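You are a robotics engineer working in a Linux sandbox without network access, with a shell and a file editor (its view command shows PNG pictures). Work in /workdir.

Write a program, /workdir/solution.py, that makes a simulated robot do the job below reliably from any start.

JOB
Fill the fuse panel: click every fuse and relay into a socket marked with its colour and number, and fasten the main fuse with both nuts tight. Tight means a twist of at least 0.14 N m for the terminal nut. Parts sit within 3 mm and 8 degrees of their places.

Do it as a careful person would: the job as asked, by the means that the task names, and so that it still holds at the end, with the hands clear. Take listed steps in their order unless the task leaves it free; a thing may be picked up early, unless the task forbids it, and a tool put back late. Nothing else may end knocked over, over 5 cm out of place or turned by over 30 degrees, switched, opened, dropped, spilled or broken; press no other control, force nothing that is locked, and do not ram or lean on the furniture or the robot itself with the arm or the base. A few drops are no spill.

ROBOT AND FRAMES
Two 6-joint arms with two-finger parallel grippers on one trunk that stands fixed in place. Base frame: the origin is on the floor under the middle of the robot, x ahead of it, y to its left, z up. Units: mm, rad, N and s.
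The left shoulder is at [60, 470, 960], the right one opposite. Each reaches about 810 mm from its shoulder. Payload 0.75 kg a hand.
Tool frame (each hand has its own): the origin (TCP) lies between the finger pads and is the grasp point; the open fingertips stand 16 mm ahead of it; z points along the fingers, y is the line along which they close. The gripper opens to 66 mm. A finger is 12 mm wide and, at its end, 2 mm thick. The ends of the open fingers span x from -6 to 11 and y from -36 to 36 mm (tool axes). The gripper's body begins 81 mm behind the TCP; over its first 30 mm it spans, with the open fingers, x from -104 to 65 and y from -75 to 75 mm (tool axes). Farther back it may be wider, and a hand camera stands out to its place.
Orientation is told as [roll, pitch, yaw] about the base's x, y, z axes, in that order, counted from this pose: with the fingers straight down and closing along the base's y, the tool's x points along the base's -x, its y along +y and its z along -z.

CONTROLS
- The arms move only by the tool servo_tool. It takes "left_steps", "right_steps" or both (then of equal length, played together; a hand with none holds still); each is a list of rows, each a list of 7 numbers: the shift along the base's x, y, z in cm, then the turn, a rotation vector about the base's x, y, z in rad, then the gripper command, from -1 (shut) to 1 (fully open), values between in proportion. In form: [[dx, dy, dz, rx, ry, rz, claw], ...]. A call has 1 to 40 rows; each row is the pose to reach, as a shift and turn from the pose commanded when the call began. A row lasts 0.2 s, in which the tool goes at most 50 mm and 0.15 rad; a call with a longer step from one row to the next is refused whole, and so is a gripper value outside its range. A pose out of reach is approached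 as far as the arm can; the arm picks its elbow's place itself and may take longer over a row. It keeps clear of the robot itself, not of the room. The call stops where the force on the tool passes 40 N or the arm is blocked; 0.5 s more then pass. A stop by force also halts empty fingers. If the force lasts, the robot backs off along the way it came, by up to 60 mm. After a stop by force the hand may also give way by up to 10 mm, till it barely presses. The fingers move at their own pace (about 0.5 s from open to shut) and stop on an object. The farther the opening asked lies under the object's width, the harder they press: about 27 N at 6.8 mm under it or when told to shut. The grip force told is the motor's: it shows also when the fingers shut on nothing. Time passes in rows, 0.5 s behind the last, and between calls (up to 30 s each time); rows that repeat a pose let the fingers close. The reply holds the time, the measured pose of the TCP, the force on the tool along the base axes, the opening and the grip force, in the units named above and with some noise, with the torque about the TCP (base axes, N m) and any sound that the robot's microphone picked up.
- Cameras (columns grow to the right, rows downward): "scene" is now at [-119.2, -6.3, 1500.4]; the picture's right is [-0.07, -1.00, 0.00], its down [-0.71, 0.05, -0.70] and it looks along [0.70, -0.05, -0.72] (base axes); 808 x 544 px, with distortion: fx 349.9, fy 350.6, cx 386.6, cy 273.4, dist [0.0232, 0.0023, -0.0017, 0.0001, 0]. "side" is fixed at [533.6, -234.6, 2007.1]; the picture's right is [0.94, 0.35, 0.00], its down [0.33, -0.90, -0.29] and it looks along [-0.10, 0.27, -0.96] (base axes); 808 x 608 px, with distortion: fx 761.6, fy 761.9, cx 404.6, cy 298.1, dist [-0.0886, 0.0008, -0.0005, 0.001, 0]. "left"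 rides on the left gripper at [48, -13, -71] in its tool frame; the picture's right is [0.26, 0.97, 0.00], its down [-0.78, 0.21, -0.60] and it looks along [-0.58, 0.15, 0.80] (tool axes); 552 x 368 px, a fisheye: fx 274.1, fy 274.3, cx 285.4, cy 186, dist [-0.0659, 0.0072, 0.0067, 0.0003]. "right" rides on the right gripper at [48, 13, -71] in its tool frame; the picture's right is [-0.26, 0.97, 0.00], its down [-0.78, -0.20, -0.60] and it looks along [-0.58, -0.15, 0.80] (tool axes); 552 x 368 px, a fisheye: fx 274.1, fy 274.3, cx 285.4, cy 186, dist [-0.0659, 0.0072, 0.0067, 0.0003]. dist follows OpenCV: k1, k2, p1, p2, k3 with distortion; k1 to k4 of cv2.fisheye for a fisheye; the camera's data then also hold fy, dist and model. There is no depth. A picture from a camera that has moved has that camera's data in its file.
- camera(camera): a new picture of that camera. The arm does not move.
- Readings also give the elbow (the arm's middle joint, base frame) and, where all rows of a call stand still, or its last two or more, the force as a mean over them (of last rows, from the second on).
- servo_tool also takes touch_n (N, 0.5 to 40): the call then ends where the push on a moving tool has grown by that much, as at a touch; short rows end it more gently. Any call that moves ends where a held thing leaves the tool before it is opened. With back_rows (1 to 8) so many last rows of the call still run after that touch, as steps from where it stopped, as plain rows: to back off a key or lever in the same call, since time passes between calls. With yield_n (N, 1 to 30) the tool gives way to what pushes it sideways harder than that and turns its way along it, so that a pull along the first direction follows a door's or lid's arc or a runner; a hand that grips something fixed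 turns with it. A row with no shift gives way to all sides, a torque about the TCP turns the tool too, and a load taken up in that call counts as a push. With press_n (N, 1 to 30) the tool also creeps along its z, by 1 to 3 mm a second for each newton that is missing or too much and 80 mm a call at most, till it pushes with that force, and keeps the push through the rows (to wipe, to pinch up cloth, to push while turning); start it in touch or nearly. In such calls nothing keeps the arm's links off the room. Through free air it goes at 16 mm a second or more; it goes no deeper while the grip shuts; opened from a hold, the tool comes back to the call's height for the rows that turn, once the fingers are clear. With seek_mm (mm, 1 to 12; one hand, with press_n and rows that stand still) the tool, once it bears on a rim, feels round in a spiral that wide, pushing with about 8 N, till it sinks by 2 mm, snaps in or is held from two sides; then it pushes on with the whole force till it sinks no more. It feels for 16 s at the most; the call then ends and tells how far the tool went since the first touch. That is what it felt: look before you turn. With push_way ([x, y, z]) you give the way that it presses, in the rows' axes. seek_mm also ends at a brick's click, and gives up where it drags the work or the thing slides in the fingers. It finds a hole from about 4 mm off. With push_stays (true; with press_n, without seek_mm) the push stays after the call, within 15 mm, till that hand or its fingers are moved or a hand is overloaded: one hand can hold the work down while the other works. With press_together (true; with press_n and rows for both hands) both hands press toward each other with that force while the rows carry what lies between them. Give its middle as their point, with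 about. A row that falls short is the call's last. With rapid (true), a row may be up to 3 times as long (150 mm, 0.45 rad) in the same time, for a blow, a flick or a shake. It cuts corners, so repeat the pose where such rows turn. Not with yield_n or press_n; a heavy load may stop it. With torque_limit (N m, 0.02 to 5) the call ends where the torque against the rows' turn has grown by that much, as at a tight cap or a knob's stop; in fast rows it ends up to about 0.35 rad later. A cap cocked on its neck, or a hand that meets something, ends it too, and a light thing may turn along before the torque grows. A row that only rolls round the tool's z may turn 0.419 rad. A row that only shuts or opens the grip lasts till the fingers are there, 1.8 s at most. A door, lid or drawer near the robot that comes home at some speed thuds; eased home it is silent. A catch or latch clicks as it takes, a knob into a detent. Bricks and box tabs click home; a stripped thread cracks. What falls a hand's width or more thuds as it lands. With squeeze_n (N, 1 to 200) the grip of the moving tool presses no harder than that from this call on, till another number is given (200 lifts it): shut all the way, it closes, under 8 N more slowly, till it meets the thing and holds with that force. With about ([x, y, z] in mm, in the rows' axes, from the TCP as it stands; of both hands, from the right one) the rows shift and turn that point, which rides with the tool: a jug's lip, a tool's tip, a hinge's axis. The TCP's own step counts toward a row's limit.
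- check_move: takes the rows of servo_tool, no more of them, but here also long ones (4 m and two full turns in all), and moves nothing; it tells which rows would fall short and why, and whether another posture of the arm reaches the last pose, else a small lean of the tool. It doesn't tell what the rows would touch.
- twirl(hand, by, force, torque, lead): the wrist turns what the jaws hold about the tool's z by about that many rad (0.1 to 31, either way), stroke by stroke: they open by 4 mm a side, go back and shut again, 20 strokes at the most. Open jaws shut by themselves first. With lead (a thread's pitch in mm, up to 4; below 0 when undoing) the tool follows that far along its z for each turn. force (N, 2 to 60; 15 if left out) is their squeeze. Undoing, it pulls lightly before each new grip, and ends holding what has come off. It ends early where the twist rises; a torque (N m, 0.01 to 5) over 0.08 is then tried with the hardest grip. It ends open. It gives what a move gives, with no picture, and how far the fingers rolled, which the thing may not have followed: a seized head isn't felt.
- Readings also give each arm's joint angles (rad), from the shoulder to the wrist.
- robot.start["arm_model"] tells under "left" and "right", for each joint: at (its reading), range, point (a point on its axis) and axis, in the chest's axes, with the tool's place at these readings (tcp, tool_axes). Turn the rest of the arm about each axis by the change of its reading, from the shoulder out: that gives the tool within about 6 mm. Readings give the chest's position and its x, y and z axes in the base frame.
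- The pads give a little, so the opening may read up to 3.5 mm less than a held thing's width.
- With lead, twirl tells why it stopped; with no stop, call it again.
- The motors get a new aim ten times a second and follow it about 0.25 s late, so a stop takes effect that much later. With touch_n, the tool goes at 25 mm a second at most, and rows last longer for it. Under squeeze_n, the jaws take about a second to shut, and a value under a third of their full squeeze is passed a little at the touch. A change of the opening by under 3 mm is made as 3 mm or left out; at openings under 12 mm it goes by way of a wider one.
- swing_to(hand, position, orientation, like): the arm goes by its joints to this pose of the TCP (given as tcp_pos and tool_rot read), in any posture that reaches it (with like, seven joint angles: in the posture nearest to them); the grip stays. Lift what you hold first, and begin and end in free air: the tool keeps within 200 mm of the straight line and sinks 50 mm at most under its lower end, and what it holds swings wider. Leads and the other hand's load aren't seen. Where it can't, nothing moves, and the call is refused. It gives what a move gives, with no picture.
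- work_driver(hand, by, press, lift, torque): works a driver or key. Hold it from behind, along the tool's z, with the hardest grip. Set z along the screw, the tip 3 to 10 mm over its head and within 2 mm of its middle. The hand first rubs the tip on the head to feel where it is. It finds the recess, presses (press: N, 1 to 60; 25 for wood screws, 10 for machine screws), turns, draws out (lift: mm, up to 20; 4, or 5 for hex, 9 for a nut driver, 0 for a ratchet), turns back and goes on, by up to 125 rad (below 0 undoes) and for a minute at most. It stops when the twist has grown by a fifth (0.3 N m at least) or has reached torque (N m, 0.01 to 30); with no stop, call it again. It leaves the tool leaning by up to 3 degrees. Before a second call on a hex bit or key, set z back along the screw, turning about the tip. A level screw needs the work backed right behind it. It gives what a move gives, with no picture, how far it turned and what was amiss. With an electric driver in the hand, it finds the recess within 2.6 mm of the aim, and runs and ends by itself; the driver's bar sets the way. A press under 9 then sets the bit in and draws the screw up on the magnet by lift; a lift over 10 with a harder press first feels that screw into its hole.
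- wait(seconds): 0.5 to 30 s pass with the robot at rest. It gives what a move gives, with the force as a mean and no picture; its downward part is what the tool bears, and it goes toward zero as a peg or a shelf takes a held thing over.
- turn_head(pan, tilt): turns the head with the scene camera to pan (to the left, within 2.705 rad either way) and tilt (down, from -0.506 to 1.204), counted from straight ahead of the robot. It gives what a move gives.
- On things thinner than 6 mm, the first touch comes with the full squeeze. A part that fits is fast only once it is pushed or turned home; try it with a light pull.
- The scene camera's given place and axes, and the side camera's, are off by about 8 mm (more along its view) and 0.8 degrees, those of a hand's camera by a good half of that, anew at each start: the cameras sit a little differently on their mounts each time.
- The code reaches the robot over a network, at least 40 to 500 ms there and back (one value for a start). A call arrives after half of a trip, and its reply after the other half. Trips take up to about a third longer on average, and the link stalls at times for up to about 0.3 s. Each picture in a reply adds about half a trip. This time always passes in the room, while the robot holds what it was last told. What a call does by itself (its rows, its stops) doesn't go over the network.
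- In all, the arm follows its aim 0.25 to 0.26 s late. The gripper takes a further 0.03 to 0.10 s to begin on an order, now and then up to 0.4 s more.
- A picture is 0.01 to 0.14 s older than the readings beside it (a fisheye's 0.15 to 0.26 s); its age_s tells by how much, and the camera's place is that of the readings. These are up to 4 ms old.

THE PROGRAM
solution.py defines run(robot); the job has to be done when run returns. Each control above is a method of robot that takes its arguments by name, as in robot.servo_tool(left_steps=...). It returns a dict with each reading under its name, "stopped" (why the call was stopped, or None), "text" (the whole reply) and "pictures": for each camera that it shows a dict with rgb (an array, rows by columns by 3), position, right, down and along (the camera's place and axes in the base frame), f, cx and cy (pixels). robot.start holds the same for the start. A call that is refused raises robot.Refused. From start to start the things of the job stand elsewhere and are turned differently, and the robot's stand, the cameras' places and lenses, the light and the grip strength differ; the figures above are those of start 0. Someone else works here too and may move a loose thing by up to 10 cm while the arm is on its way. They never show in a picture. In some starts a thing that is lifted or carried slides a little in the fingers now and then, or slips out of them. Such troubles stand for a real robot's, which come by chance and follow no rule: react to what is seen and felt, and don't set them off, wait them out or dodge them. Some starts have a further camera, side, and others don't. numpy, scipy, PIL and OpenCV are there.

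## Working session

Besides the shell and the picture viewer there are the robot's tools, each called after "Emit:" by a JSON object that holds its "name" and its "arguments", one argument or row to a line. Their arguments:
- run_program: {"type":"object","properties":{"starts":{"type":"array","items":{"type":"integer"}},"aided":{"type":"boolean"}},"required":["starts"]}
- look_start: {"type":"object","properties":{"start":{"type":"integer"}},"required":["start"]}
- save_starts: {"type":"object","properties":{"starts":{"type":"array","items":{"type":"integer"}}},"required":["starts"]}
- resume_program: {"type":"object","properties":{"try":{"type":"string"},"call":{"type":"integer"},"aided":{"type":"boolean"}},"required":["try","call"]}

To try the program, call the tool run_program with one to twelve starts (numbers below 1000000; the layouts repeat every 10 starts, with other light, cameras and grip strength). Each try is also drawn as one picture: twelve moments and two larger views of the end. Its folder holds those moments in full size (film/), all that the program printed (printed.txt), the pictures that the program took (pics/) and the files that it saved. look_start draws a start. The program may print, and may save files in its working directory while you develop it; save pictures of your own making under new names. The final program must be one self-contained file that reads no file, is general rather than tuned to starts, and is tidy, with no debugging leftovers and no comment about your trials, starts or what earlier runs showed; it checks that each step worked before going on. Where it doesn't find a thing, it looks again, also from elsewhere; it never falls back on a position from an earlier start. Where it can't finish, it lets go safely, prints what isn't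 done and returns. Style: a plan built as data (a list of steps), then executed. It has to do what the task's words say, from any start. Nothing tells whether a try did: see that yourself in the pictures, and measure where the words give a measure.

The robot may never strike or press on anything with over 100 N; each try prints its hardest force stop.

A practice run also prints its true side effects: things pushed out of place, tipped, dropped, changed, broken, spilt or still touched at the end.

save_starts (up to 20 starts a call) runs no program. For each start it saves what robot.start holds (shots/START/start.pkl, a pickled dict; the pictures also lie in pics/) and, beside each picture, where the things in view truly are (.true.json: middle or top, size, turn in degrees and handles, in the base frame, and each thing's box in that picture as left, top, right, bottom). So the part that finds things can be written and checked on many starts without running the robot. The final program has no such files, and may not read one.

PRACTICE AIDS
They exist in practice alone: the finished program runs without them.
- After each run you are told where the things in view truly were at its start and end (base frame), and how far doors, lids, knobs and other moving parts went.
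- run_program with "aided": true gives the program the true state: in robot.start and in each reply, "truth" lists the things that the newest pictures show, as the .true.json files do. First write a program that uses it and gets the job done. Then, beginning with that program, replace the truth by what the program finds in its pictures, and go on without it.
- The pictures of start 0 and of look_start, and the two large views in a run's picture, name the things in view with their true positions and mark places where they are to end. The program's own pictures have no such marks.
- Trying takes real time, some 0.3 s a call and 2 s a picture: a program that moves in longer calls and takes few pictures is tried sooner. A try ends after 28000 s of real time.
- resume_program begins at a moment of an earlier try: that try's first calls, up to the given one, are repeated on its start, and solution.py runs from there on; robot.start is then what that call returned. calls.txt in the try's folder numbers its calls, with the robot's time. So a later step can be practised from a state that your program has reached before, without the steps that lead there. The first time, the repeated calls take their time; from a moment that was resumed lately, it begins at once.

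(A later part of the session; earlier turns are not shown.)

```bash
cd /workdir && cat src/a_geo.py src/b_model.py src/c_view.py src/d_arm.py
```

```text
import functools
import itertools

import cv2
import numpy as np
from scipy import ndimage
from scipy.optimize import least_squares
from scipy.spatial.transform import Rotation

# ----------------------------------------------------------------------------------------------
# Geometry. Poses are 4 x 4 matrices. "World" is the panel's frame: its origin is the middle of
# the panel's top, x runs from the blade row to the relay row, z is up. Units: mm, rad, N.
# ----------------------------------------------------------------------------------------------

EX, EY, EZ = np.eye(3)
DOWN = np.diag([-1.0, 1.0, -1.0])
norm = np.linalg.norm


def pose(R=None, p=(0, 0, 0)):
    T = np.eye(4)
    if R is not None:
        T[:3, :3] = R
    T[:3, 3] = p
    return T


def poses(R, p):
    T = np.tile(np.eye(4), (len(R), 1, 1))
    T[:, :3, :3], T[:, :3, 3] = R, p
    return T


def shift(*p):
    return pose(None, np.ravel(p))


def inv(T):
    return pose(T[:3, :3].T, -T[:3, :3].T @ T[:3, 3])


def rot(vector):
    return cv2.Rodrigues(np.asarray(vector, float))[0]


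def rotvec(R):
    return Rotation.from_matrix(R[:3, :3]).as_rotvec()


def rx(a):
    return rot((a, 0, 0))


def ry(a):
    return rot((0, a, 0))


def rz(a):
    return rot((0, 0, a))


def apply(T, P):
    return np.asarray(P, float) @ T[:3, :3].T + T[:3, 3]


def apply_each(T, P):
    """The points in each of a stack of poses."""
    return P @ np.swapaxes(T[:, :3, :3], 1, 2) + T[:, None, :3, 3]


def twist(x):
    return pose(rot(x[3:6]), x[:3])


def untwist(T):
    return np.r_[T[:3, 3], rotvec(T)]


def adjoint(T):
    """Takes a small motion (shift, turn) from a frame to the frame that this one has the pose T in."""
    R = T[:3, :3]
    return np.block([[R, np.cross(T[:3, 3], R.T).T], [0 * R, R]])


def blend(A, B, t):
    return pose(A[:3, :3] @ rot(t * rotvec(A[:3, :3].T @ B[:3, :3])), A[:3, 3] * (1 - t) + B[:3, 3] * t)


def unit(v):
    return np.asarray(v, float) / (norm(v, axis=-1, keepdims=True) + 1e-12)


def wrap(a, period=2 * np.pi):
    return (a + period / 2) % period - period / 2


def heading(v):
    return np.arctan2(v[1], v[0])


def nearest_rotation(M):
    u, _, vt = np.linalg.svd(np.asarray(M, float))
    return u @ vt


def first(items):
    return items[0]


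def leaning(azimuth, lean, camera_low=True):
    """Tool axes for fingers that point down, tipped by `lean` so that the wrist lies toward `azimuth`."""
    return rz(azimuth + np.pi) @ ry(-lean) @ rz(0 if camera_low else np.pi) @ DOWN


class Trouble(Exception):
    """A step did not come off; the text says what was seen or felt."""


class OutOfReach(Trouble):
    """A part cannot be got at as things stand."""


# ----------------------------------------------------------------------------------------------
# Dimensions of the panel, the parts and the gripper.
# ----------------------------------------------------------------------------------------------

BENCH = -30.0
HOLDER_TOP = -11.0
PANEL_SIZE = (168.0, 248.0)
# The two wooden holders: size of the top, and middles of the slots in it.
HOLDERS = (((208.5, 112.0), [(x, y) for x in (35.8, -20.2, -76.2) for y in (40, 0, -40) if (x, y) != (35.8, -40)]),
           ((205.5, 131.6), []))

# Size of each body. A part's own frame has its origin under the middle of the body, as it is fitted.
BODY = {"blade": (29.0, 9.0, 21.5), "cartridge": (15.0, 12.0, 28.0), "relay": (26.0, 22.0, 24.0),
        "main": (17.0, 25.0, 14.0), "nut": (18.0, 18.0, 14.0)}
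PINS = {"blade": 12.5, "cartridge": 0.0, "relay": 12.0, "main": 0.0, "nut": 0.0}
SUNK = {"cartridge": 14.0, "relay": 12.0}        # how deep they stand in the tray
POCKET = {"blade": 7.0, "cartridge": 11.0, "relay": 3.0}

# Kind, socket middle and label middle.
SOCKETS = ([("blade", (-47.6, 105.25 - 29 * i), (-72.0, 105.3 - 29 * i)) for i in range(8)]
           + [("cartridge", (7.25, 107.7 - 29 * i), (-11.2, 107.7 - 29 * i)) for i in range(5)]
           + [("relay", (59.15, 84.7 - 54 * i), (36.17, 84.65 - 54 * i)) for i in range(4)])
LABELS = [(*label, 15.1, 24.1) for _, _, label in SOCKETS] + [(-14.7, -73.0, 9.1, 44.1)]
STUDS = np.array([(5.1, -48.1), (5.1, -98.1)])
STUD_TOP, COLLAR_TOP = 20.0, 5.0
MAIN_HOME = pose(rz(np.pi / 2), (*STUDS.mean(0), 3.0))
NUT_START, NUT_SEAT = 12.8, 7.0             # height of a nut where its thread takes, and where it is down
TIGHT = 0.15                                # N m

# Sections of a finger along the tool's z: z, x from, x to, y from, y to (y outward from the tip's face).
FINGER = np.array([(16, -2.5, 7.5, 0.0, 1.7), (-20, -15.7, 15.0, 3.7, 17.3), (-40, -23.0, 20.0, 5.8, 25.0),
                   (-47, -26.0, 29.0, 6.0, 27.0), (-60, -29.0, 31.0, 6.0, 28.0), (-81, -21.0, 23.0, 6.0, 28.0)])
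FINGERTIP = np.array([2.5, 0.0, 16.0])
FULL_OPENING = 66.0


def lines(spec):
    """Turns (from, to, outward, count) into an array of (point, tangent, outward) along edges."""
    out = []
    for a, b, outward, count in spec:
        a, b = np.array(a, float), np.array(b, float)
        out += [[a + (b - a) * (i + 0.5) / count, unit(b - a), outward] for i in range(count)]
    return np.array(out, float).reshape(-1, 3, 3)


def moved(T, edges):
    return np.stack([apply(T, edges[:, 0]), edges[:, 1] @ T[:3, :3].T, edges[:, 2] @ T[:3, :3].T], 1)


def rectangle(x, y, length, width, sign=1):
    spec = []
    for s in (-1, 1):
        u, v = x + s * length / 2, y + s * width / 2
        spec.append(((u, y - 0.4 * width, 0), (u, y + 0.4 * width, 0), (s * sign, 0, 0), max(2, round(width / 4))))
        spec.append(((x - 0.4 * length, v, 0), (x + 0.4 * length, v, 0), (0, s * sign, 0), max(2, round(length / 4))))
    return lines(spec)


def circle(x, y, z, radius, count):
    """Edge points of a level circle; a negative radius makes it a hole."""
    a = np.arange(count) * 2 * np.pi / count
    out = np.c_[np.cos(a), np.sin(a), 0 * a]
    return np.stack([(x, y, z) + radius * out, np.cross(EZ, out), out], 1)


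LABEL_EDGES = np.concatenate([rectangle(*label) for label in LABELS])
SOCKET_EDGES = [rectangle(*middle, BODY[kind][0] + 0.55, BODY[kind][1] + 0.55, -1) for kind, middle, _ in SOCKETS]


def finger_edges(opening):
    """The straight edges of both fingers that outline them for the hand's camera."""
    spec = []
    for s in (-1, 1):
        y = s * (opening / 2 + 0.05)
        near, far = np.array([7.43, y, 16.0]), np.array([-2.41, y, 16.0])
        outer = near + s * 1.6 * EY
        back, front = np.array([-0.366, s * 0.104, -1]), np.array([0.205, s * 0.433, -1])
        spec += [(far + 2 * back, far + 50 * back, (0, -s, 0), 14),
                 (outer + 2 * front, outer + 30 * front, (0, s, 0.3), 12),
                 (near - 2 * EX, far + 1.5 * EX, (0, -s, 0), 6)]
    return lines(spec)


def finger_points(opening, heights, across=2):
    """Points on the outline of the fingers: array of (finger, height, point, xyz)."""
    x0, x1, y0, y1 = (np.interp(-heights, -FINGER[:, 0], FINGER[:, k])[:, None] for k in range(1, 5))
    t = np.linspace(0, 1, across)
    u, v = np.r_[t, t, 0, 1], np.r_[0 * t, 0 * t + 1, 0.5, 0.5]
    x, y = x0 + (x1 - x0) * u, opening / 2 + y0 + (y1 - y0) * v
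    return np.array([np.stack([x, s * y, heights[:, None] + 0 * x], -1) for s in (-1, 1)])


# ----------------------------------------------------------------------------------------------
# Pictures, and fitting of edge models to them.
# ----------------------------------------------------------------------------------------------

def sample(image, uv):
    """The image at these pixels; NaN outside it."""
    count = uv.size // 2
    rows = np.zeros((count // 256 + 1, 256, 2), np.float32)
    rows.reshape(-1, 2)[:count] = uv.reshape(-1, 2)
    values = cv2.remap(image, rows, None, cv2.INTER_LINEAR, borderValue=(np.nan,) * 4)
    return values.reshape((-1,) + image.shape[2:])[:count].reshape(uv.shape[:-1] + image.shape[2:])


class View:
    """One picture with its lens. `given` is the camera's pose as told, `T` takes world points to its axes."""

    def __init__(self, picture):
        self.rgb = np.asarray(picture["rgb"], np.float32)
        axes = np.array([picture["right"], picture["down"], picture["along"]], float).T
        self.given = pose(nearest_rotation(axes), picture["position"])
        self.f = np.array([picture["f"], picture.get("fy", picture["f"])], float)
        self.c = np.array([picture["cx"], picture["cy"]], float)
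        self.k = np.r_[np.asarray(picture.get("dist", ()), float), np.zeros(5)]
        self.fisheye = picture.get("model") == "fisheye"
        self.T = inv(self.given)
        self.neutral, self.likeness = None, {}
        self.hidden = np.zeros(self.rgb.shape[:2], bool)
        if self.fisheye:
            rows, columns = np.indices(self.hidden.shape)
            self.hidden = np.hypot(columns - self.c[0], rows - self.c[1]) > 0.99 * self.f[0]

    @property
    def eye(self):
        return inv(self.T)[:3, 3]

    def project(self, P):
        """Pixels of points in the camera's axes."""
        x, y, z, k = P[..., 0], P[..., 1], P[..., 2], self.k
        if self.fisheye:
            r = np.hypot(x, y) + 1e-9
            angle = np.arctan2(r, z)
            t = np.minimum(angle * angle, 2.5)
            gain = angle * (1 + t * (k[0] + t * (k[1] + t * (k[2] + t * k[3])))) / r
            u, v = gain * x, gain * y
        else:
            x, y = x / np.maximum(z, 1), y / np.maximum(z, 1)
            r2 = np.minimum(x * x + y * y, 4.0)
            gain = 1 + r2 * (k[0] + r2 * (k[1] + r2 * k[4]))
            u = x * gain + 2 * k[2] * x * y + k[3] * (r2 + 2 * x * x)
            v = y * gain + k[2] * (r2 + 2 * y * y) + 2 * k[3] * x * y
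        return np.stack([u, v], -1) * self.f + self.c

    def pixels(self, P):
        return self.project(apply(self.T, P))

    def ray(self, column, row):
        """World direction in which a fisheye's pixel looks."""
        d = (np.stack([column, row], -1) - self.c) / self.f
        angles = np.linspace(0, 1.4, 50)
        radii = (self.project(np.c_[np.sin(angles), 0 * angles, np.cos(angles)])[:, 0] - self.c[0]) / self.f[0]
        angle = np.interp(norm(d, axis=-1), radii, angles)[..., None]
        return np.concatenate([unit(d) * np.sin(angle), np.cos(angle)], -1) @ self.T[:3, :3]

    def cover(self, corners, grow=2):
        """Mask of the convex body with these corners (camera's axes)."""
        t = np.linspace(0, 0.5, 3)[:, None, None, None]
        points = (corners[None, :, None] * t + corners[None, None] * (1 - t)).reshape(-1, 3)
        mask = np.zeros(self.hidden.shape, np.uint8)
        hull = cv2.convexHull(self.project(points).round().astype(np.int32))
        cv2.fillConvexPoly(mask, hull, 1)
        if grow:
            cv2.polylines(mask, [hull], True, 1, 2 * grow + 1)
        return mask > 0

    def feature(self, values, blur=0.6, hide=None):
        """A smoothed feature image with NaN where something is in the way."""
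        image = cv2.GaussianBlur(values, (0, 0), blur)
        image[self.hidden if hide is None else self.hidden | hide] = np.nan
        return image

    def grey(self, blur=0.6, hide=None):
        return self.feature(np.sqrt(self.rgb.mean(2) + 8), blur, hide)

    def colour(self, blur=0.6, hide=None):
        return self.feature(np.sqrt(self.rgb + 8), blur, hide)


def ground(xs, ys, z):
    x, y = np.meshgrid(xs, ys, indexing="ij")
    return np.stack([x, y, np.full(x.shape, float(z))], -1)


def normals(view, T, edges):
    """Pixels of the edge points and their outward normals in the picture."""
    P = apply(T, edges[:, 0])
    at = view.project(P)
    along = view.project(P + 0.1 * edges[:, 1] @ T[:3, :3].T) - at
    out = view.project(P + 0.1 * edges[:, 2] @ T[:3, :3].T) - at
    n = unit(along[:, ::-1] * (1, -1))
    return at, n * np.where((n * out).sum(1) < 0, -1, 1)[:, None]


def find_steps(image, at, n, reach):
    """Offset and height of the clearest step along each normal: a fall in a one-channel image, else any change."""
    s = np.arange(-reach - 1, reach + 1.01, 0.5)
    values = sample(image, at[:, None] + n[:, None] * s[None, :, None])
    step = values[:, :-2] - values[:, 2:]
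    if step.ndim == 3:
        step = norm(step, axis=2) / np.sqrt(step.shape[2])
    seen = np.isfinite(step).all(1)
    step = np.nan_to_num(step)
    inner = step[:, 1:-1]
    peak = (inner >= step[:, :-2]) & (inner >= step[:, 2:])
    i = (inner * peak * np.exp(-0.5 * (s[2:-2] / reach) ** 2)).argmax(1) + 1
    k = np.arange(len(i))
    low, top, high = step[k, i - 1], step[k, i], step[k, i + 1]
    offset = s[1:-1][i] + 0.5 * np.clip(0.5 * (low - high) / np.minimum(low - 2 * top + high, -1e-6), -1, 1)
    return offset, np.where(seen, top * peak[k, i - 1], np.nan)


class Fit:
    """Result of `align`: correction X, its information matrix, and how many edge points bear it out."""

    def __init__(self, X, information, good, seen):
        self.X, self.information, self.good, self.seen = X, information, good, seen
        self.support = good / max(seen, 1)


def align(sights, sigma, X=None, reaches=(4, 2.5, 1.5, 1.5), floor=0.35):
    """Finds the small motion X that lays models on pictures. A sight is (view, image, T, edges), seen at T @ X."""
    X = np.eye(4) if X is None else X
    prior = np.diag(np.r_[1 / np.asarray(sigma, float) ** 2, 1 / 0.25 ** 2])
    swell = 0.0
    for reach in reaches:
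        found, seen = [], 0
        for view, image, T, edges in sights:
            at, n = normals(view, T @ X, edges)
            offset, height = find_steps(image, at, n, reach)
            ok = np.nan_to_num(height) > floor
            seen += np.isfinite(height).sum()
            found.append((view, T, edges[ok, 0], (at + n * offset[:, None])[ok], n[ok], height[ok]))
        for _ in range(3):
            rows, misses, weights = [], [], []
            for view, T, P, target, n, height in found:
                Q = apply(T @ X, P)
                at = view.project(Q)
                G = np.stack([((view.project(Q + 0.01 * d) - at) * n).sum(1) / 0.01 for d in (T @ X)[:3, :3].T], 1)
                rows.append(np.c_[G, np.cross(P, G), np.ones(len(P))])
                misses.append(((at - target) * n).sum(1) + swell)
                weights.append(np.minimum(1, height / (3 * floor)))
            J, miss = np.concatenate(rows), np.concatenate(misses)
            w = np.concatenate(weights) / (1 + (4 * miss / reach) ** 2) / 0.45 ** 2
            H = J.T @ (J * w[:, None])
            step = -np.linalg.solve(H + prior, J.T @ (w * miss) + prior @ np.r_[untwist(X), swell])
            X, swell = X @ twist(step), swell + step[6]
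    information = H[:6, :6] - np.outer(H[:6, 6], H[:6, 6]) / (H[6, 6] + prior[6, 6])
    return Fit(X, information, int((np.abs(miss) < 0.8).sum()), int(seen))


def search(sights, sigma, seed=0, gap=2.0, cap=2.5, first=2500):
    """Wide search for the motion that gives most contrast across the edges; a start for `align`."""
    rng = np.random.default_rng(seed)
    sigma = np.asarray(sigma, float)
    outward = [normals(view, T, edges)[1] for view, _, T, edges in sights]
    best, spread = np.zeros(6), np.eye(6)
    for turn in range(7):
        tries = best + rng.normal(size=(first if turn == 0 else 400, 6)) @ spread.T
        tries[0] = best
        R = Rotation.from_rotvec(tries[:, 3:] * sigma[3:]).as_matrix()
        score = -0.5 * cap * (tries ** 2).sum(1)
        for (view, image, T, edges), n in zip(sights, outward):
            at = view.project(apply(T, edges[:, 0] @ R.transpose(0, 2, 1) + (tries[:, :3] * sigma[:3])[:, None]))
            half = n * gap * (1.3 - 0.1 * turn)
            step = sample(image, at - half) - sample(image, at + half)
            if step.ndim == 3:
                step = norm(step, axis=2) / np.sqrt(step.shape[2])
            score += np.nan_to_num(np.clip(step, -cap, cap), nan=0.2 * cap).sum(1)
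        top = tries[np.argsort(-score)[:20]]
        best = top[0]
        spread = np.linalg.cholesky(0.7 * (top - best).T @ (top - best) / len(top) + 0.1 * spread @ spread.T)
    return twist(best * sigma)


# ----------------------------------------------------------------------------------------------
# One arm: kinematics, self-calibration, and moves that make up for sag and friction.
# ----------------------------------------------------------------------------------------------

JOINTS = [0, 1, 3, 4, 5, 6]
MAX_REACH = 592.0


class Kinematics:
    """Waist, shoulder, elbow and a roll-pitch-roll wrist; all angles are zero with the arm straight up."""

    def __init__(self, model, chest):
        points, tip = np.array(model["point"])[JOINTS] + chest, np.array(model["tcp"]) + chest
        self.shoulder = points[1]
        self.links = norm(np.diff([points[1], points[2], points[4], tip], axis=0), axis=1)
        q = self.inverse(pose(nearest_rotation(np.array(model["tool_axes"]).T), tip))
        sign = np.sign((self.jacobian(q)[3:].T * np.array(model["axis"])[JOINTS]).sum(1))
        zero = np.array(model["at"])[JOINTS] - sign * q
        self.limits = np.sort((np.array(model["range"])[JOINTS] - zero[:, None]) * sign[:, None], 1)

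    def chain(self, q):
        R, p, axes, points = np.eye(3), self.shoulder, [], []
        for angle, axis, length in zip(q, (EZ, EY, EY, EZ, EY, EZ), (0, self.links[0], 0, self.links[1], 0, self.links[2])):
            axes.append(R @ axis)
            points.append(p)
            R = R @ rot(axis * angle)
            p = p + R[:, 2] * length
        return pose(R, p), np.array(axes), np.array(points)

    def forward(self, q):
        return self.chain(q)[0]

    def jacobian(self, q):
        T, axes, points = self.chain(q)
        return np.vstack([np.cross(axes, T[:3, 3] - points).T, axes.T])

    def wrist(self, T):
        return T[..., :3, 3] - T[..., :3, 2] * self.links[2] - self.shoulder

    def inverse(self, T):
        """Joint angles for a pose, or for each of a stack of poses."""
        (x, y, z), (a, b) = np.moveaxis(self.wrist(T), -1, 0), self.links[:2]
        waist = np.arctan2(y, x)
        elbow = np.arccos(np.clip((x * x + y * y + z * z - a * a - b * b) / (2 * a * b), -1, 1))
        lift = np.arctan2(np.hypot(x, y), z) - np.arctan2(b * np.sin(elbow), a + b * np.cos(elbow))
        forearm = Rotation.from_euler("ZY", np.stack([waist, lift + elbow], -1)).as_matrix()
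        M = np.swapaxes(forearm, -1, -2) @ T[..., :3, :3]
        return np.stack([waist, lift, elbow, np.arctan2(M[..., 1, 2], M[..., 0, 2]),
                         np.arccos(np.clip(M[..., 2, 2], -1, 1)), np.arctan2(M[..., 2, 1], -M[..., 2, 0])], -1)

    def reach(self, q):
        a, b = self.links[:2]
        return np.sqrt(a * a + b * b + 2 * a * b * np.cos(np.maximum(q[..., 2], 0)))

    def weight(self, q):
        """Rough torque of the arm's own weight on each joint, N m."""
        T, axes, points = self.chain(q)
        masses = ((2, (points[1] + points[2]) / 2, 0.8), (3, (points[2] + points[4]) / 2, 0.75),
                  (6, apply(T, (-15, 0, -115)), 0.9))
        torque = np.zeros(6)
        for carried_by, middle, mass in masses:
            torque[:carried_by] += (axes * np.cross(middle - points, -9.81e-3 * mass * EZ)).sum(1)[:carried_by]
        return torque


class Arm:
    def __init__(self, robot, side):
        self.robot, self.side = robot, side
        self.sign = 1 if side == "left" else -1
        start = robot.start
        self.kin = Kinematics(start["arm_model"][side], np.array(start["chest position"]))
        self.note(start)
        self.given_mount = inv(self.read) @ View(start["pictures"][side]).given
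        self.command, self.claw = self.read, 1.0
        self.rest = pose(DOWN, (380, 500 * self.sign, 1020))
        self.base = np.eye(4)               # the panel in the robot's base frame, as this arm has it
        self.offsets = np.zeros(6)          # true joint angles less those that are read
        self.hand = np.eye(4)               # the true tool frame in that of the arm's model
        self.mount = self.given_mount       # the camera in the tool's frame
        self.local = np.eye(4)              # what the latest picture adds to the calibration
        self.sightings, self.finger_fit = [], None
        self.neutral = None                 # the panel's grey in this hand's camera
        self.load = None                    # the part in the hand
        self.lags = []
        self.sag = np.array([0, 0.002, 0.004, 0.01, 0.01, 0.01])
        self.band = np.array([0.004, 0.013, 0.008, 0.003, 0.003, 0.005])
        self.bias = np.zeros(6)

    # -- readings

    def note(self, reply):
        self.reply = reply
        R = Rotation.from_euler("xyz", reply[self.side + "_tool_rot"]).as_matrix() @ DOWN
        self.read = pose(R, reply[self.side + "_tcp_pos"])
        self.opening = reply[self.side + "_opening"]
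        self.force = np.array(reply.get(self.side + "_mean force", reply[self.side + "_contact_force"]), float)

    @property
    def q(self):
        return self.kin.inverse(self.read)

    @property
    def shoulder(self):
        return apply(inv(self.base), self.kin.shoulder)

    def tool_at(self, q):
        return inv(self.base) @ self.kin.forward(q + self.offsets) @ self.hand @ self.local

    @property
    def tool(self):
        return self.tool_at(self.q)

    def joints_for(self, T):
        return self.kin.inverse(self.base @ T @ inv(self.hand @ self.local)) - self.offsets

    def slack(self, T):
        """How far a pose lies inside the arm's reach and joint ranges, in mm or their like."""
        q = self.joints_for(T)
        stretch = np.maximum(self.kin.reach(q), norm(self.kin.wrist(self.base @ T), axis=-1) - 4)
        ranges = np.minimum(q - self.kin.limits[:, 0], self.kin.limits[:, 1] - q).min(-1) - 0.08
        return np.min([MAX_REACH - stretch, 150 * ranges, 150 * (q[..., 4] - 0.3), stretch - 230], 0)

    # -- pictures

    def look(self):
        view = View(self.robot.camera(camera=self.side)["pictures"][self.side])
        self.read = view.given @ inv(self.given_mount)
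        view.q, view.opening, view.bare, view.neutral = self.q, self.opening, view.hidden, self.neutral
        self.locate(view)
        return view

    def locate(self, view):
        """Gives a picture its pose in the world and masks the fingers in it."""
        view.tool = self.tool_at(view.q)
        view.T = inv(view.tool @ self.mount)
        view.hidden = view.bare.copy()
        for finger in apply(inv(self.mount), finger_points(view.opening, FINGER[:, 0])[:, :, :4]):
            for a, b in zip(finger, finger[1:]):
                view.hidden |= view.cover(np.r_[a, b])

    def calibrate(self, base_guess):
        """Panel pose, joint offsets, hand and camera mount from all sightings of the panel and of the fingers."""
        prior = 1 / np.r_[40, 40, 30, 0.004, 0.004, 0.15, [0.035] * 6, [1.3] * 3, [0.004] * 3, [5.0] * 3, [0.008] * 3]
        self.local, one = np.eye(4), np.eye(6)
        for _ in range(6):
            now = np.r_[untwist(inv(base_guess) @ self.base), self.offsets, untwist(self.hand),
                        untwist(self.mount @ inv(self.given_mount))]
            blocks = []
            for q, camera, root in self.sightings:
                tool, J = self.tool_at(q), self.kin.jacobian(q + self.offsets)
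                J = np.kron(np.eye(2), (self.base @ tool)[:3, :3].T) @ J
                blocks.append(root @ np.c_[-adjoint(inv(tool)), J, one, one, untwist(inv(tool) @ camera @ inv(self.mount))])
            if self.finger_fit:
                seen, root = self.finger_fit
                blocks.append(root @ np.c_[np.zeros((6, 18)), one, untwist(seen @ inv(self.mount))])
            rows = np.concatenate([block / (1 + block[:, -1] @ block[:, -1] / 12) ** 0.25 for block in blocks])
            step = np.linalg.lstsq(np.r_[rows[:, :-1], np.diag(prior)], np.r_[rows[:, -1], -prior * now], rcond=None)[0]
            self.base, self.offsets = self.base @ twist(step[:6]), self.offsets + step[6:12]
            self.hand, self.mount = self.hand @ twist(step[12:18]), twist(step[18:]) @ self.mount
        return np.sqrt(np.mean(rows[:, -1] ** 2))

    # -- moves

    def play(self, commands, opening=None, **options):
        """Sends commanded poses (base frame) as rows; returns why the arm stopped, or None."""
        if opening is not None:
            self.claw = float(np.clip(2 * opening / FULL_OPENING - 1, -1, 1))
        for first in range(0, len(commands), 40):
            batch = commands[first:first + 40]
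            rows = [[*(T[:3, 3] - self.command[:3, 3]) / 10, *rotvec(T[:3, :3] @ self.command[:3, :3].T), self.claw]
                    for T in batch]
            reply = self.robot.servo_tool(**{self.side + "_steps": [[float(v) for v in row] for row in rows]}, **options)
            self.command = batch[-1]
            self.note(reply)
            if reply["stopped"]:
                self.command = self.read
                return reply["stopped"]
        return None

    def anchor(self):
        """Makes the commanded pose a known one that holds the arm where it is."""
        command = self.kin.forward(self.q + self.lead(self.q, 0))
        angles = Rotation.from_matrix(command[:3, :3] @ DOWN).as_euler("xyz")
        self.note(self.robot.swing_to(hand=self.side, position=command[:3, 3].tolist(), orientation=angles.tolist(),
                                      like=self.reply[self.side + "_joint angles"]))
        self.command = command

    def lead(self, q, way):
        """By how much the command has to lead each joint that moves that way."""
        return self.bias - self.sag * self.kin.weight(q) + self.band * way

    def learn(self, way):
        """Refits sag and friction to the lag of those joints that have just moved a clear way."""
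        q = self.q
        self.lags = self.lags[-60:] + [(self.kin.weight(q), way, self.kin.inverse(self.command) - q)]
        weight, ways, lag = (np.array(column) for column in zip(*self.lags))
        for j in range(6):
            use = ways[:, j] != 0
            A = np.c_[np.ones(use.sum()), -weight[use, j], ways[use, j]] / 0.003
            prior = np.diag([1 / 0.004, 1 / (0.003 if j < 3 else 0.02), 1 / 0.003])
            guess = prior @ (0, 0.002, (0.004, 0.013, 0.008, 0.003, 0.003, 0.005)[j])
            fit = np.linalg.lstsq(np.r_[A, prior], np.r_[lag[use, j] / 0.003, guess], rcond=None)[0]
            self.bias[j], self.sag[j], self.band[j] = fit[0], fit[1], max(fit[2], 0.001)

    def follow(self, path, speed, opening=None):
        """Runs through joint angles (as read) at `speed` mm a row, leading each joint by its sag and friction."""
        path = np.array([self.q] + list(path))
        tools = [self.kin.forward(q) for q in path]
        cost = [max(norm(B[:3, 3] - A[:3, 3]) / speed, norm(rotvec(inv(A) @ B)) / min(0.13, speed / 200), 1e-6)
                for A, B in zip(tools, tools[1:])]
        along = np.r_[0, np.cumsum(cost)]
        marks = np.linspace(0, along[-1], int(np.ceil(along[-1])) + 1)[1:]
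        if along[-1] > 1.5:
            marks = np.r_[marks[:-1], along[-1] - 0.3, along[-1]]
        lag = self.kin.inverse(self.command) - path[0]
        previous, run, commands = path[0], np.zeros(6), []
        for mark in marks:
            q = np.array([np.interp(mark, along, column) for column in path.T])
            run = np.where((q - previous) * run < 0, 0, run) + q - previous
            lag = lag + self.lead(q, 0) - self.lead(previous, 0)
            lag = lag + np.clip(self.lead(q, np.sign(run)) - lag, -6 * np.abs(q - previous), 6 * np.abs(q - previous))
            commands.append(self.kin.forward(q + lag))
            previous = q
        stopped = self.play(self.spaced(commands), opening)
        if stopped:
            self.anchor()
            raise Trouble(f"the {self.side} arm was stopped: {stopped}")
        return np.sign(run) * (np.abs(run) > 0.03)

    def spaced(self, commands):
        """Adds rows where a step would be longer than allowed."""
        out, last = [], self.command
        for T in commands:
            count = int(np.ceil(max(norm(T[:3, 3] - last[:3, 3]) / 48, norm(rotvec(inv(last) @ T)) / 0.145, 1e-9)))
            out += [blend(last, T, (i + 1) / count) for i in range(count)]
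            last = T
        return out

    def line(self, A, B):
        count = int(max(norm(B[:3, 3] - A[:3, 3]) / 12, norm(rotvec(inv(A) @ B)) / 0.08)) + 1
        return [self.joints_for(blend(A, B, (i + 1) / count)) for i in range(count)]

    def glide(self, T, speed, opening=None):
        """Moves the tool along a straight line to a world pose."""
        self.follow(self.line(self.tool, T), speed, opening)

    def arc(self, a, b):
        count = int(np.abs(b - a).max() / 0.03) + 1
        return [a + (b - a) * (i + 1) / count for i in range(count)]

    def grip(self, opening):
        if self.play([self.command] * 2, opening):
            self.anchor()
```

```bash
cd /workdir && cat src/e_panel.py src/f_room.py src/g_plan.py
```

```text
# ----------------------------------------------------------------------------------------------
# Finding the panel, and calibrating an arm on its labels.
# ----------------------------------------------------------------------------------------------

def find_panel(view):
    """The panel's pose in the base frame from an overview picture, with a score from 0 to 1."""
    step = 2.0
    xs, ys = np.arange(250, 850, step), np.arange(-450, 600, step)
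    grey = np.sqrt(view.rgb.max(2) + 8)
    best = (-1.0, None)
    for z in (830, 790, 870):
        top = np.nan_to_num(sample(grey, view.pixels(ground(xs, ys, z))), nan=8.0)
        top = cv2.GaussianBlur(top, (0, 0), 1.0) - cv2.GaussianBlur(top, (0, 0), 9.0)
        for yaw in np.radians(np.arange(-24, 25, 3)):
            P = ground(np.arange(-42, 43) * step, np.arange(-62, 63) * step, 0) @ rz(yaw)
            pattern = np.zeros(P.shape[:2], np.float32)
            for x, y, length, width in LABELS:
                pattern[(np.abs(P[..., 0] - x) < length / 2) & (np.abs(P[..., 1] - y) < width / 2)] = 1
            pattern = cv2.GaussianBlur(pattern, (0, 0), 1.5) - cv2.GaussianBlur(pattern, (0, 0), 9.0)
            scores = cv2.matchTemplate(top, pattern, cv2.TM_CCOEFF_NORMED)
            i, j = np.unravel_index(scores.argmax(), scores.shape)
            score = scores[i, j] - 0.08 * (z != 830)
            if score > best[0]:
                best = (score, pose(rz(yaw), (xs[i + 42], ys[j + 62], z)))
    return best


def fit_panel(arm, view, sigma, solids=(), wide=False):
    """Fits the panel to a hand camera's picture; the correction is a motion in the tool's frame."""
    edges = np.concatenate([LABEL_EDGES] + SOCKET_EDGES)
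    edges = moved(inv(view.tool), edges[in_sight(view.eye, edges[:, 0], solids, 1.5)])
    T = inv(arm.mount)
    sights = [(view, view.grey(), T, edges)]
    if not wide:
        return align(sights, sigma, reaches=(3, 2, 1.5))
    rough = [(view, view.grey(1.5), T, edges[:len(LABEL_EDGES):2])]
    best = None
    for seed in range(6):
        fit = align(sights, 2 * np.asarray(sigma), search(rough, sigma, seed, first=4000))
        if best is None or fit.good > best.good:
            best = fit
        if best.support > 0.7:
            break
    return best


def root_of(information, sigma):
    """Square root of the information that is left once an error of `sigma` is allowed for."""
    covariance = np.linalg.inv(information + 1e-6 * np.diag(1 / np.square(sigma))) + np.diag(np.square(sigma))
    return np.linalg.cholesky(np.linalg.inv(covariance)).T


def record_sighting(arm, view, fit):
    camera = view.tool @ inv(fit.X) @ arm.mount
    arm.sightings.append((view.q, camera, root_of(fit.information, [0.3] * 3 + [0.0015] * 3)))


def fit_fingers(arm, views):
    """Finds the camera's place on the gripper from the fingers' outline, in pictures with changing background."""
    sights = []
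    for opening in sorted({round(view.opening / 10) for view in views}):
        group = [view for view in views if round(view.opening / 10) == opening]
        mean = np.mean([view.rgb.mean(2) for view in group], 0)
        image = -cv2.GaussianBlur(np.sqrt(mean + 8), (0, 0), 0.6)
        sights.append((group[0], image, inv(arm.given_mount), finger_edges(np.mean([view.opening for view in group]))))
    sigma = [5.0] * 3 + [0.008] * 3
    fit = max((align(sights, sigma, search(sights, sigma, seed, gap=3.0, cap=1.5), floor=0.2) for seed in range(4)),
              key=lambda fit: fit.good)
    arm.finger_fit = (inv(fit.X) @ arm.given_mount, root_of(fit.information, [0.1] * 3 + [0.001] * 3))
    return fit


# ----------------------------------------------------------------------------------------------
# Solids: what hides what, what touches what, and which edges show.
# ----------------------------------------------------------------------------------------------

def box_points(low, high, step):
    """Points along the edges of a box."""
    axes = [np.linspace(a, b, max(2, int(np.ceil((b - a) / step)) + 1)) for a, b in zip(low, high)]
    P = np.stack(np.meshgrid(*axes, indexing="ij"), -1).reshape(-1, 3)
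    return P[((P == low) | (P == high)).sum(1) >= 2]


HAND_BODY = np.concatenate(
    [box_points(np.array(low), np.array(high), 26) for low, high in (
        ((42, -26, -92), (66, 0, -66)), ((-25, -78, -115), (25, 78, -81)), ((-40, -40, -200), (40, 40, -115)))]
    + [[(x, y, z) for y in (-22, 0, 22)] for x, z in ((-102, -97), (-112, -119), (-83, -105), (-62, -112))])
FINGER_HEIGHTS = np.array([16.0, 12, 8, 3, -3, -10, -18, -27, -37, -47, -60, -72])


def hand_points(arm, opening):
    return np.r_[finger_points(opening, FINGER_HEIGHTS, 3).reshape(-1, 3), HAND_BODY * (1, arm.sign, 1)]


class Solid:
    """A box, or an upright cylinder that fills it, between two corners in the frame T."""

    def __init__(self, low, high, is_round=False, T=np.eye(4)):
        low, high = np.array(low, float), np.array(high, float)
        self.T, self.half, self.round = T @ shift((low + high) / 2), (high - low) / 2, is_round

    def at(self, T):
        return Solid(-self.half, self.half, self.round, T @ self.T)

    def local(self, P):
        return (P - self.T[:3, 3]) @ self.T[:3, :3]

    def distance(self, P):
        Q = self.local(P)
        d = np.abs(Q) - self.half
        if self.round:
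            d = np.stack([np.hypot(Q[..., 0], Q[..., 1]) - self.half[0], d[..., 2]], -1)
        return np.sqrt((np.maximum(d, 0) ** 2).sum(-1)) + np.minimum(d.max(-1), 0)

    def entry(self, eye, P, grow=0.0):
        """The share of the way from the eye to each point at which the solid is met; infinite if it is not."""
        a, half = self.local(eye), self.half + grow
        d = self.local(P) - a + 1e-9
        ends = (-half - a) / d, (half - a) / d
        enter, leave = np.minimum(*ends).max(-1), np.maximum(*ends).min(-1)
        if self.round:
            dd = (d[..., :2] ** 2).sum(-1)
            middle = -(d[..., :2] @ a[:2]) / dd
            square = middle ** 2 - (a[:2] @ a[:2] - half[0] ** 2) / dd
            chord = np.sign(square) * np.sqrt(np.abs(square))
            enter, leave = np.maximum(enter, middle - chord), np.minimum(leave, middle + chord)
        return np.where((enter < leave) & (enter > 0), enter, np.inf)

    def points(self, step):
        if not self.round:
            return apply(self.T, box_points(-self.half, self.half, step))
        ring = np.array([(np.cos(a), np.sin(a), z) for a in np.arange(12) * np.pi / 6 for z in (-1, 1)])
        return apply(self.T, ring * self.half)

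    def edges(self, eye, step=2.0):
        """The edges and outlines that face the eye."""
        eye, half, spec = self.local(eye), self.half - min(0.25, self.half.min() / 4), []
        if self.round:
            side = np.arccos(min(1, half[0] / norm(eye[:2])))
            for a in heading(eye) + np.array([-side, side]):
                out = np.array([np.cos(a), np.sin(a), 0])
                spec.append(((out - 0.7 * EZ) * half, (out + 0.7 * EZ) * half, out, int(half[2]) + 1))
            for out, end in itertools.product(circle(0, 0, 0, 1, 28)[:, 0], (-1, 1)):
                p = (out + end * EZ) * half
                if max((eye - p) @ out, end * (eye - p)[2]) > 0:
                    spec.append((p - np.cross(EZ, out), p + np.cross(EZ, out), out + end * EZ, 1))
        else:
            for k, s, t in itertools.product(range(3), (-1, 1), (-1, 1)):
                along, u, v = np.roll(np.eye(3), -k, 0) * [[1], [s], [t]]
                p, length = (u + v) * half, half[k] - 1.2
                if length > 0.5 and max((eye - p) @ u, (eye - p) @ v) > 0:
                    spec.append((p - length * along, p + length * along, u + v, int(2 * length / step) + 1))
        return moved(self.T, lines(spec))


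def in_sight(eye, P, solids, grow=-0.6):
    free = np.ones(P.shape[:-1], bool)
    for solid in solids:
        free &= solid.entry(eye, P, grow) > 1
    return free


def shows(view, P, solids, farthest=290.0):
    """Which of the points a picture shows from near and steep enough."""
    ray = P - view.eye
    clear = sample(view.hidden.astype(np.float32), view.pixels(P)) == 0
    return clear & (norm(ray, axis=-1) < farthest) & (unit(ray)[..., 2] < -0.55) & in_sight(view.eye, P, solids)


def part_edges(kind, eye):
    """The edges of a part that an eye at this place in the part's frame can see."""
    solids = SOLIDS[kind]
    edges = np.concatenate([solid.edges(eye) for solid in solids] + [circle(*hole, 14) for hole in HOLES.get(kind, ())])
    for solid in solids:
        edges = edges[solid.entry(eye, edges[:, 0], -0.4) > 1]
    return edges


SOLIDS = {
    "blade": [Solid((-14.5, -4.5, 0), (14.5, 4.5, 22)), Solid((-12, -1, -12), (-4, 1, 0)), Solid((4, -1, -12), (12, 1, 0))],
    "cartridge": [Solid((-7.5, -6, 0), (7.5, 6, 28))],
    "relay": [Solid((-13, -11, 0), (13, 11, 24)), Solid((-9, -6, -12), (9, -4, 0)), Solid((-9, 4, -12), (9, 6, 0))],
    "main": [Solid((-12.5, -8.5, 0), (12.5, 8.5, 14)), Solid((-34, -8, 2), (-12.5, 8, 4)), Solid((12.5, -8, 2), (34, 8, 4))],
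    "nut": [Solid((-10, -10, 6.5), (10, 10, 17), True), Solid((-5.5, -5.5, 0), (5.5, 5.5, 6.5), True)],
}
HOLES = {"main": [(-25, 0, 4, -3.3), (25, 0, 4, -3.3)], "nut": [(0, 0, 17, -3.2)]}


# ----------------------------------------------------------------------------------------------
# The things on the bench, and ways to get a part from where it is to where it belongs.
# ----------------------------------------------------------------------------------------------

class Part:
    def __init__(self, kind, colour, T=None):
        self.kind, self.colour, self.T = kind, colour, T
        self.level = True                   # it rests flat on its support
        self.arm, self.H, self.width = None, None, None     # the arm that holds it, its pose in that hand, the grip
        self.home = None                    # its pose once it is fitted

    @property
    def name(self):
        return f"{self.colour} {self.kind}"

    @property
    def middle(self):
        return apply(self.T, SOLIDS[self.kind][0].T[:3, 3])

    @property
    def hold(self):
        return Hold(self.arm, [inv(self.H)], self.width, allowance=1.5)

    def solids(self):
        return [] if self.T is None else [solid.at(self.T) for solid in SOLIDS[self.kind]]

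    def points(self, step):
        """Points along its edges, in its own frame."""
        return np.concatenate([solid.points(step) for solid in SOLIDS[self.kind]])


class Room:
    def __init__(self):
        self.parts = []
        self.bench = Solid((-600, -900, -90), (900, 900, BENCH))
        self.panel = Solid((-83, -124, BENCH), (83, 124, 0))
        self.skirt = Solid((-86, -127, BENCH), (86, 127, -20))
        self.holders, self.labels = [], []
        self.studs = [Solid((x - r, y - r, 0), (x + r, y + r, top), True)
                      for x, y in STUDS for r, top in ((3, STUD_TOP), (9, COLLAR_TOP))]
        self.unseen = 40.0                  # how high things may stand that have not been looked at

    def supports(self):
        return [self.bench, self.panel, *self.holders]

    def solids(self, but=None):
        return self.supports() + [self.skirt] + self.studs + [s for part in self.parts if part is not but for s in part.solids()]

    def height(self, P):
        """Height of the bench, panel or holder under these points."""
        z = np.full(np.shape(P)[:-1], BENCH)
        for solid in self.supports()[1:]:
            inside = (np.abs(solid.local(P)[..., :2]) < solid.half[:2]).all(-1)
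            z = np.where(inside, solid.T[2, 3] + solid.half[2], z)
        return z

    def gaps(self, P, but=None, most=14.0):
        """Distance of each point from the nearest thing, up to `most`."""
        flat = P.reshape(-1, 3)
        gap = np.minimum(most, 205 - flat[:, 0] + np.maximum(flat[:, 2] - 250, 0))
        low = np.flatnonzero(flat[:, 2] < 36 + most)
        Q, near = np.ascontiguousarray(flat[low].T), np.full(len(low), most)
        for solid in self.solids(but):
            span = np.abs(solid.T[:3, :3]) @ solid.half + most
            close = np.flatnonzero(np.abs(Q[1] - solid.T[1, 3]) < span[1])
            close = close[(np.abs(Q[0, close] - solid.T[0, 3]) < span[0]) & (Q[2, close] < solid.T[2, 3] + span[2])]
            near[close] = np.minimum(near[close], solid.distance(Q[:, close].T))
        gap[low] = np.minimum(gap[low], near)
        return gap.reshape(P.shape[:-1])

    def crowding(self, arm, tools, opening, but=None, allowance=0.0):
        """What the nearness of other things costs the gripper in each pose; infinite where it has too little room."""
        points = hand_points(arm, opening)
        spare = self.gaps(apply_each(tools, points), but, 20.0) - np.interp(-points[:, 2], (-16, -5, 70), (0, 2, 7))
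        fingers, body = (spare[:, zone].min(1) + allowance * k for zone, k in ((points[:, 2] > -30, 1), (points[:, 2] <= -30, 2)))
        cost = 1.5 * np.exp(-np.abs(fingers) / 1.5) + 2 * np.exp(-np.abs(body) / 4)
        return np.where(np.minimum(fingers, body) > 0, cost, np.inf)


def skewed(axis, about, angle):
    return rot(np.multiply(about, np.radians(angle))) @ axis


# Ways to pinch each kind: closing axis, width, middle between the fingertips, extra cost.
PINCHES = {
    "blade": [(EX, 29, (0, 0, 14), 0), (EY, 9, (0, 0, 15), 0), (EX, 29, (0, 0, 6), 0.8), (EX, 29, (0, 0, 18), 1)]
    + [(EZ, 34, (x, 0, 5), 2.5) for x in (-8, -5, 5, 8)],
    "cartridge": [(EX, 15, (0, 0, 21), 0), (EY, 12, (0, 0, 21), 0), (EZ, 28, (0, 0, 14), 1)],
    "relay": [(EX, 26, (0, 0, 15), 0), (EY, 22, (0, 0, 15), 0)]
    + [(skewed(EX, EZ, a), 34, (0, 0, 15), 1.5) for a in (-40.2, 40.2)],
    "main": [(EY, 17, (0, 0, 8), 0), (EX, 25, (0, 0, 10), 0.5)],
    "nut": [(EX, 20, (0, 0, 11.5), 0)],
}
SYMMETRY = {"blade": 2, "cartridge": 2, "relay": 2, "main": 2, "nut": 24}
# Ways to rest, the usual one first: the part's axes, and the degrees after which a turn looks the same.
UPRIGHT, ON_FACE, ON_SIDE, ON_HEAD = np.eye(3), rx(np.pi / 2), ry(np.pi / 2), rx(np.pi)
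FACES = {"blade": [(ON_FACE, 360), (ON_SIDE, 360), (ON_HEAD, 180)],
         "cartridge": [(UPRIGHT, 180), (ON_FACE, 360), (ON_SIDE, 360), (ON_HEAD, 180)],
         "relay": [(UPRIGHT, 180), (ON_FACE, 360), (ON_SIDE, 360), (ON_HEAD, 180)],
         "main": [(UPRIGHT, 180), (ON_FACE, 360), (ON_HEAD, 180)],
         "nut": [(UPRIGHT, 1), (ON_FACE, 360), (ON_HEAD, 1)]}
APPROACH_GAP, RELEASE_GAP = 5.0, 3.5
LEG_COST, HOPELESS = 2.5, 20.0


class Hold:
    """One arm and the tool poses, in a part's frame, in which it may pinch the part across one width."""

    def __init__(self, arm, G, width, cost=0.0, allowance=0.0):
        self.arm, self.G, self.width, self.cost, self.allowance = arm, np.asarray(G), width, cost, allowance

    def crowding(self, room, part, tools):
        return room.crowding(self.arm, tools, self.width + 2 * APPROACH_GAP, part, self.allowance)

    def options(self, poses):
        """For each pose and grasp that are within the arm's reach: both indices, the tool's pose and a cost."""
        up = poses[:, 2, :3]
        i, j = np.nonzero((np.abs(up @ self.G[:, :3, 1].T) < 0.35) & (up @ self.G[:, :3, 2].T < -0.55))
        tools = poses[i] @ self.G[j]
        near = norm(self.arm.kin.wrist(self.arm.base @ tools), axis=1) < MAX_REACH + 12
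        i, j, tools = i[near], j[near], tools[near]
        slack = np.minimum(self.arm.slack(tools), self.arm.slack(shift(0, 0, 25) @ tools) + 4) if len(i) else i
        slack = slack + 3 * self.allowance
        lean = np.arccos(np.clip(-tools[:, 2, 2], -1, 1))
        camera_low = np.maximum(0, 0.3 - tools[:, 2, 0])
        cost = self.cost + 3 * np.exp(-slack / 12) + lean ** 2 + 8 * tools[:, 2, 1] ** 2 + 0.4 * camera_low
        return [a[slack > 0] for a in (i, j, tools, cost)]


@functools.cache
def holds_of(arm, kind):
    holds = []
    for axis, width, middle, cost in PINCHES[kind]:
        back = unit(np.cross(axis, EY if abs(axis[1]) < 0.5 else EX))
        G = []
        for angle, side in itertools.product(np.radians(np.arange(0, 360, 3)), (-1, 1)):
            z = -rot(axis * angle) @ back
            R = np.c_[np.cross(side * axis, z), side * axis, z]
            G.append(pose(R, middle - R @ (FINGERTIP - 0.5 * EZ)))
        holds.append(Hold(arm, G, width, cost))
    return holds


def alike(kind, T):
    """All poses in which the part looks and fits the same."""
    return [T @ pose(rz(2 * np.pi * k / SYMMETRY[kind])) for k in range(SYMMETRY[kind])]


def resting(kind, R, x, y, z):
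    """The pose with these axes in which the part rests on a surface at height z, its body's middle over (x, y)."""
    points = np.concatenate([solid.points(50) for solid in SOLIDS[kind]]) @ R.T
    middle = R @ SOLIDS[kind][0].T[:3, 3]
    return pose(R, (x - middle[0], y - middle[1], z - points[:, 2].min()))


def stops_for(room, part, faces):
    """Poses in which a part can be put down for a new grip: before the panel, between its sockets, on the block."""
    sites = [(x, y, z) for x, z in ((-109, BENCH), (-71.5, 0), (-16.5, 0), (30.5, 0)) for y in range(-105, 106, 30)]
    for holder in room.holders:
        if np.allclose(2 * holder.half[:2], HOLDERS[0][0]):
            sites += list(apply(holder.T, ground((-48, 8, 64), (-25, 0, 25), holder.half[2]).reshape(-1, 3)))
    turned = np.array([resting(part.kind, rz(yaw) @ face, 0, 0, 0)
                       for face in faces for yaw in np.radians(range(0, 360, 15))])
    stops = np.concatenate([shift(site) @ turned for site in sites])
    P = apply_each(stops, part.points(8))
    gap = np.full(len(stops), np.inf)
    for solid in room.solids(part)[1:]:
        near = (P[..., 2].min(1) < solid.points(99)[:, 2].max() - 1) & (solid.distance(stops[:, :3, 3]) < 50)
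        gap[near] = np.minimum(gap[near], solid.distance(P[near]).min(1))
    return stops[(gap > 4) & (P[..., 0].min(1) > -124)]


class Leg:
    """One carry: the arm takes the part from `source` to `target` with the tool at G in the part's frame."""

    def __init__(self, hold, G, source, target, last):
        self.arm, self.width, self.G, self.source, self.target, self.last = hold.arm, hold.width, G, source, target, last


def cheapest(room, part, holds, places, sources, goals, most):
    """The cheapest chain of legs from one of the first places to one of the last ones, and its cost.

    A step is one grasp in one place. The room round the gripper is only checked for the steps that matter."""
    steps = []
    for k, hold in enumerate(holds):
        i, j, tools, cost = hold.options(places)
        near_edge = (i >= sources) & (np.abs(places[i, 0, 3] + 90) < 32) & (np.abs(places[i, 1, 3]) < 130)
        steps.append([i, 0 * i + k, 256 * k + j, tools, cost + 0.6 * near_edge])
    place, owner, grasp, tools, cost = (np.concatenate(column) for column in zip(*steps))
    unchecked = np.ones(len(cost), bool)

    def least(index, values, size):
        out = np.full(size, np.inf)
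        np.minimum.at(out, index, values)
        return out

    def spread(reached, in_hand=False):
        """Costs of standing in each place, and of holding each grasp, after no, one, two... legs."""
        stands, holding = [np.where(reached, 0.0, np.inf)], []
        for leg in range(most):
            holding.append(least(grasp, stands[-1][place] + cost, 256 * len(holds)))
            if in_hand and leg == 0:
                holding[0][0] = 0.0
            stands.append(least(place, holding[-1][grasp] + cost + LEG_COST, len(places)))
        return stands, holding

    index = np.arange(len(places))
    while True:
        (before, held), (after, holding) = spread(index < sources, part.H is not None), spread(index >= len(places) - goals)
        after, holding = np.minimum.accumulate(after), np.minimum.accumulate(holding)
        totals = [stand[len(places) - goals:].min() for stand in before]
        if np.isinf(min(totals)):
            return None, np.inf
        through = cost + LEG_COST + np.min(
            [before[n][place] + holding[most - 1 - n][grasp] for n in range(most)]
            + [held[n][grasp] + after[most - 1 - n][place] for n in range(most)], 0)
        if not (unchecked & (through < min(totals) + 1e-6)).any():
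            break
        due = np.flatnonzero(unchecked & np.isfinite(through))
        due = due[np.argsort(through[due])[:600]]
        for k in set(owner[due]):
            some = due[owner[due] == k]
            cost[some] += holds[k].crowding(room, part, tools[some])
        unchecked[due] = False
    legs, count = [], int(np.argmin(totals))
    here = len(places) - goals + before[count][len(places) - goals:].argmin()
    for n in reversed(range(count)):
        put = np.where(place == here, held[n][grasp] + cost, np.inf).argmin()
        take = np.where(grasp == grasp[put], before[n][place] + cost, np.inf).argmin()
        hold = holds[owner[put]]
        legs.insert(0, Leg(hold, hold.G[grasp[put] % 256], places[place[take]], places[here], n == count - 1))
        here = place[take]
    return legs, min(totals)


def route(room, arms, part, goals):
    """Legs that bring a part, resting or in a hand, into one of the goal poses; and their cost."""
    holds = [hold for arm in arms for hold in holds_of(arm, part.kind)]
    sources = alike(part.kind, part.T)
    if part.H is not None:
        holds, sources = [part.hold] + holds, []
    best = cheapest(room, part, holds, np.array(sources + goals), len(sources), len(goals), 1)
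    faces = [face for face, _ in FACES[part.kind][:-1]]
    for count, most, good in ((1, 3, 8.0), (len(faces), 4, np.inf)):
        if best[1] >= good:
            places = np.array(sources + list(stops_for(room, part, faces[:count])) + goals)
            best = cheapest(room, part, holds, places, len(sources), len(goals), most)
    return best


def plan_drag(room, arm, part):
    """For a part that no grasp gets at: a cost, the pose with one open finger on its top, and where to slide it."""
    P, body = apply(part.T, part.points(5)), part.solids()[0]
    up = np.abs(body.T[2, :3]).argmax()
    spots = apply(body.T, list(itertools.product(*[(h * np.sign(body.T[2, k]),) if k == up else (0, 4 - h, h - 4)
                                                   for k, h in enumerate(body.half)])))
    R = np.array([leaning(heading(arm.shoulder - part.middle) + swing, lean) @ rz(roll) for swing in np.arange(-0.4, 0.5, 0.1)
                  for lean in np.arange(0.3, 1, 0.04) for roll in np.arange(0, 6.2, np.pi / 8)])
    corners = finger_points(FULL_OPENING, FINGER[:1, 0]).reshape(-1, 3) @ np.swapaxes(R, 1, 2)
    lowest = corners[np.arange(len(R)), corners[..., 2].argmin(1)]
    tools = np.concatenate([poses(R, spot - lowest) for spot in spots])
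    costs = np.repeat(norm((spots - part.middle)[:, :2], axis=1) / 8, len(R)) + tools[:, 2, 2]

    def effort(T):
        slack = arm.slack(T)
        cost = np.where(slack > 0, 2 * np.exp(-np.abs(slack) / 8), np.inf)
        cost[slack > 0] += room.crowding(arm, T[slack > 0], FULL_OPENING, part, 1.0)
        return cost

    total = costs + effort(tools)
    handy = np.argsort(total)[:min(20, np.isfinite(total).sum())]
    tools, costs, obstacles, best = tools[handy], costs[handy], room.solids(part)[1:], (np.inf, None, None)
    gap = min(2.0, min(solid.distance(P).min() for solid in obstacles) - 0.5)
    for angle in np.radians(range(0, 360, 12)) if len(tools) else ():
        way, worst = rz(angle) @ EX, effort(tools)
        for length in range(10, 131, 10):
            move, end = shift(length * way), part.middle + length * way
            worst = np.maximum(worst, effort(move @ tools))
            if (np.isinf(worst.min()) or not -120 < end[0] < max(140, part.middle[0] + 1)
                    or min(solid.distance(P + length * way).min() for solid in obstacles) < gap):
                break
            grasping = [HOPELESS + norm(arm.shoulder - end) / 20]
            for hold in holds_of(arm, part.kind):
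                _, _, reached, cost = hold.options((move @ part.T)[None])
                grasping += list(cost + hold.crowding(room, part, reached))
            k = (worst + costs).argmin()
            best = min(best, (min(grasping) + (worst + costs)[k] / 2 + length / 60, tools[k], length * way), key=first)
    return best


def plan_strokes(room, arms, nut):
    """How to turn a nut on its stud: the arm, the grasp, the azimuths of one clockwise stroke, and the opening."""
    best = (np.inf,)
    angles, down = np.arange(1.2, -1.21, -0.1), shift(*nut.T[:2, 3], NUT_SEAT)
    for arm, lean, low, opening in itertools.product(arms, np.arange(0.4, 0.9, 0.07), (True, False), (31, 28)):
        R, azimuths = leaning(0, lean, low), angles + heading(arm.shoulder - down[:3, 3])
        G = pose(R, (0, 0, 11.5) - R @ (FINGERTIP - 2 * EZ))
        tools = np.array([down @ pose(rz(azimuth)) @ G for azimuth in azimuths])
        slack = arm.slack(tools)
        cost = np.where(slack > 3, np.exp(-np.abs(slack) / 12), np.inf) + room.crowding(arm, tools, opening, nut)
        for count in range(7, 17):
            worst = np.lib.stride_tricks.sliding_window_view(cost, count).max(1)
            total = worst.min() + 60 / count + 2 * lean + 0.5 * (opening < 31)
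            best = min(best, (total, arm, G, azimuths[worst.argmin():][:count], opening), key=first)
    if np.isinf(best[0]):
        raise Trouble("there is no room to turn the nut")
    return best[1:]
```

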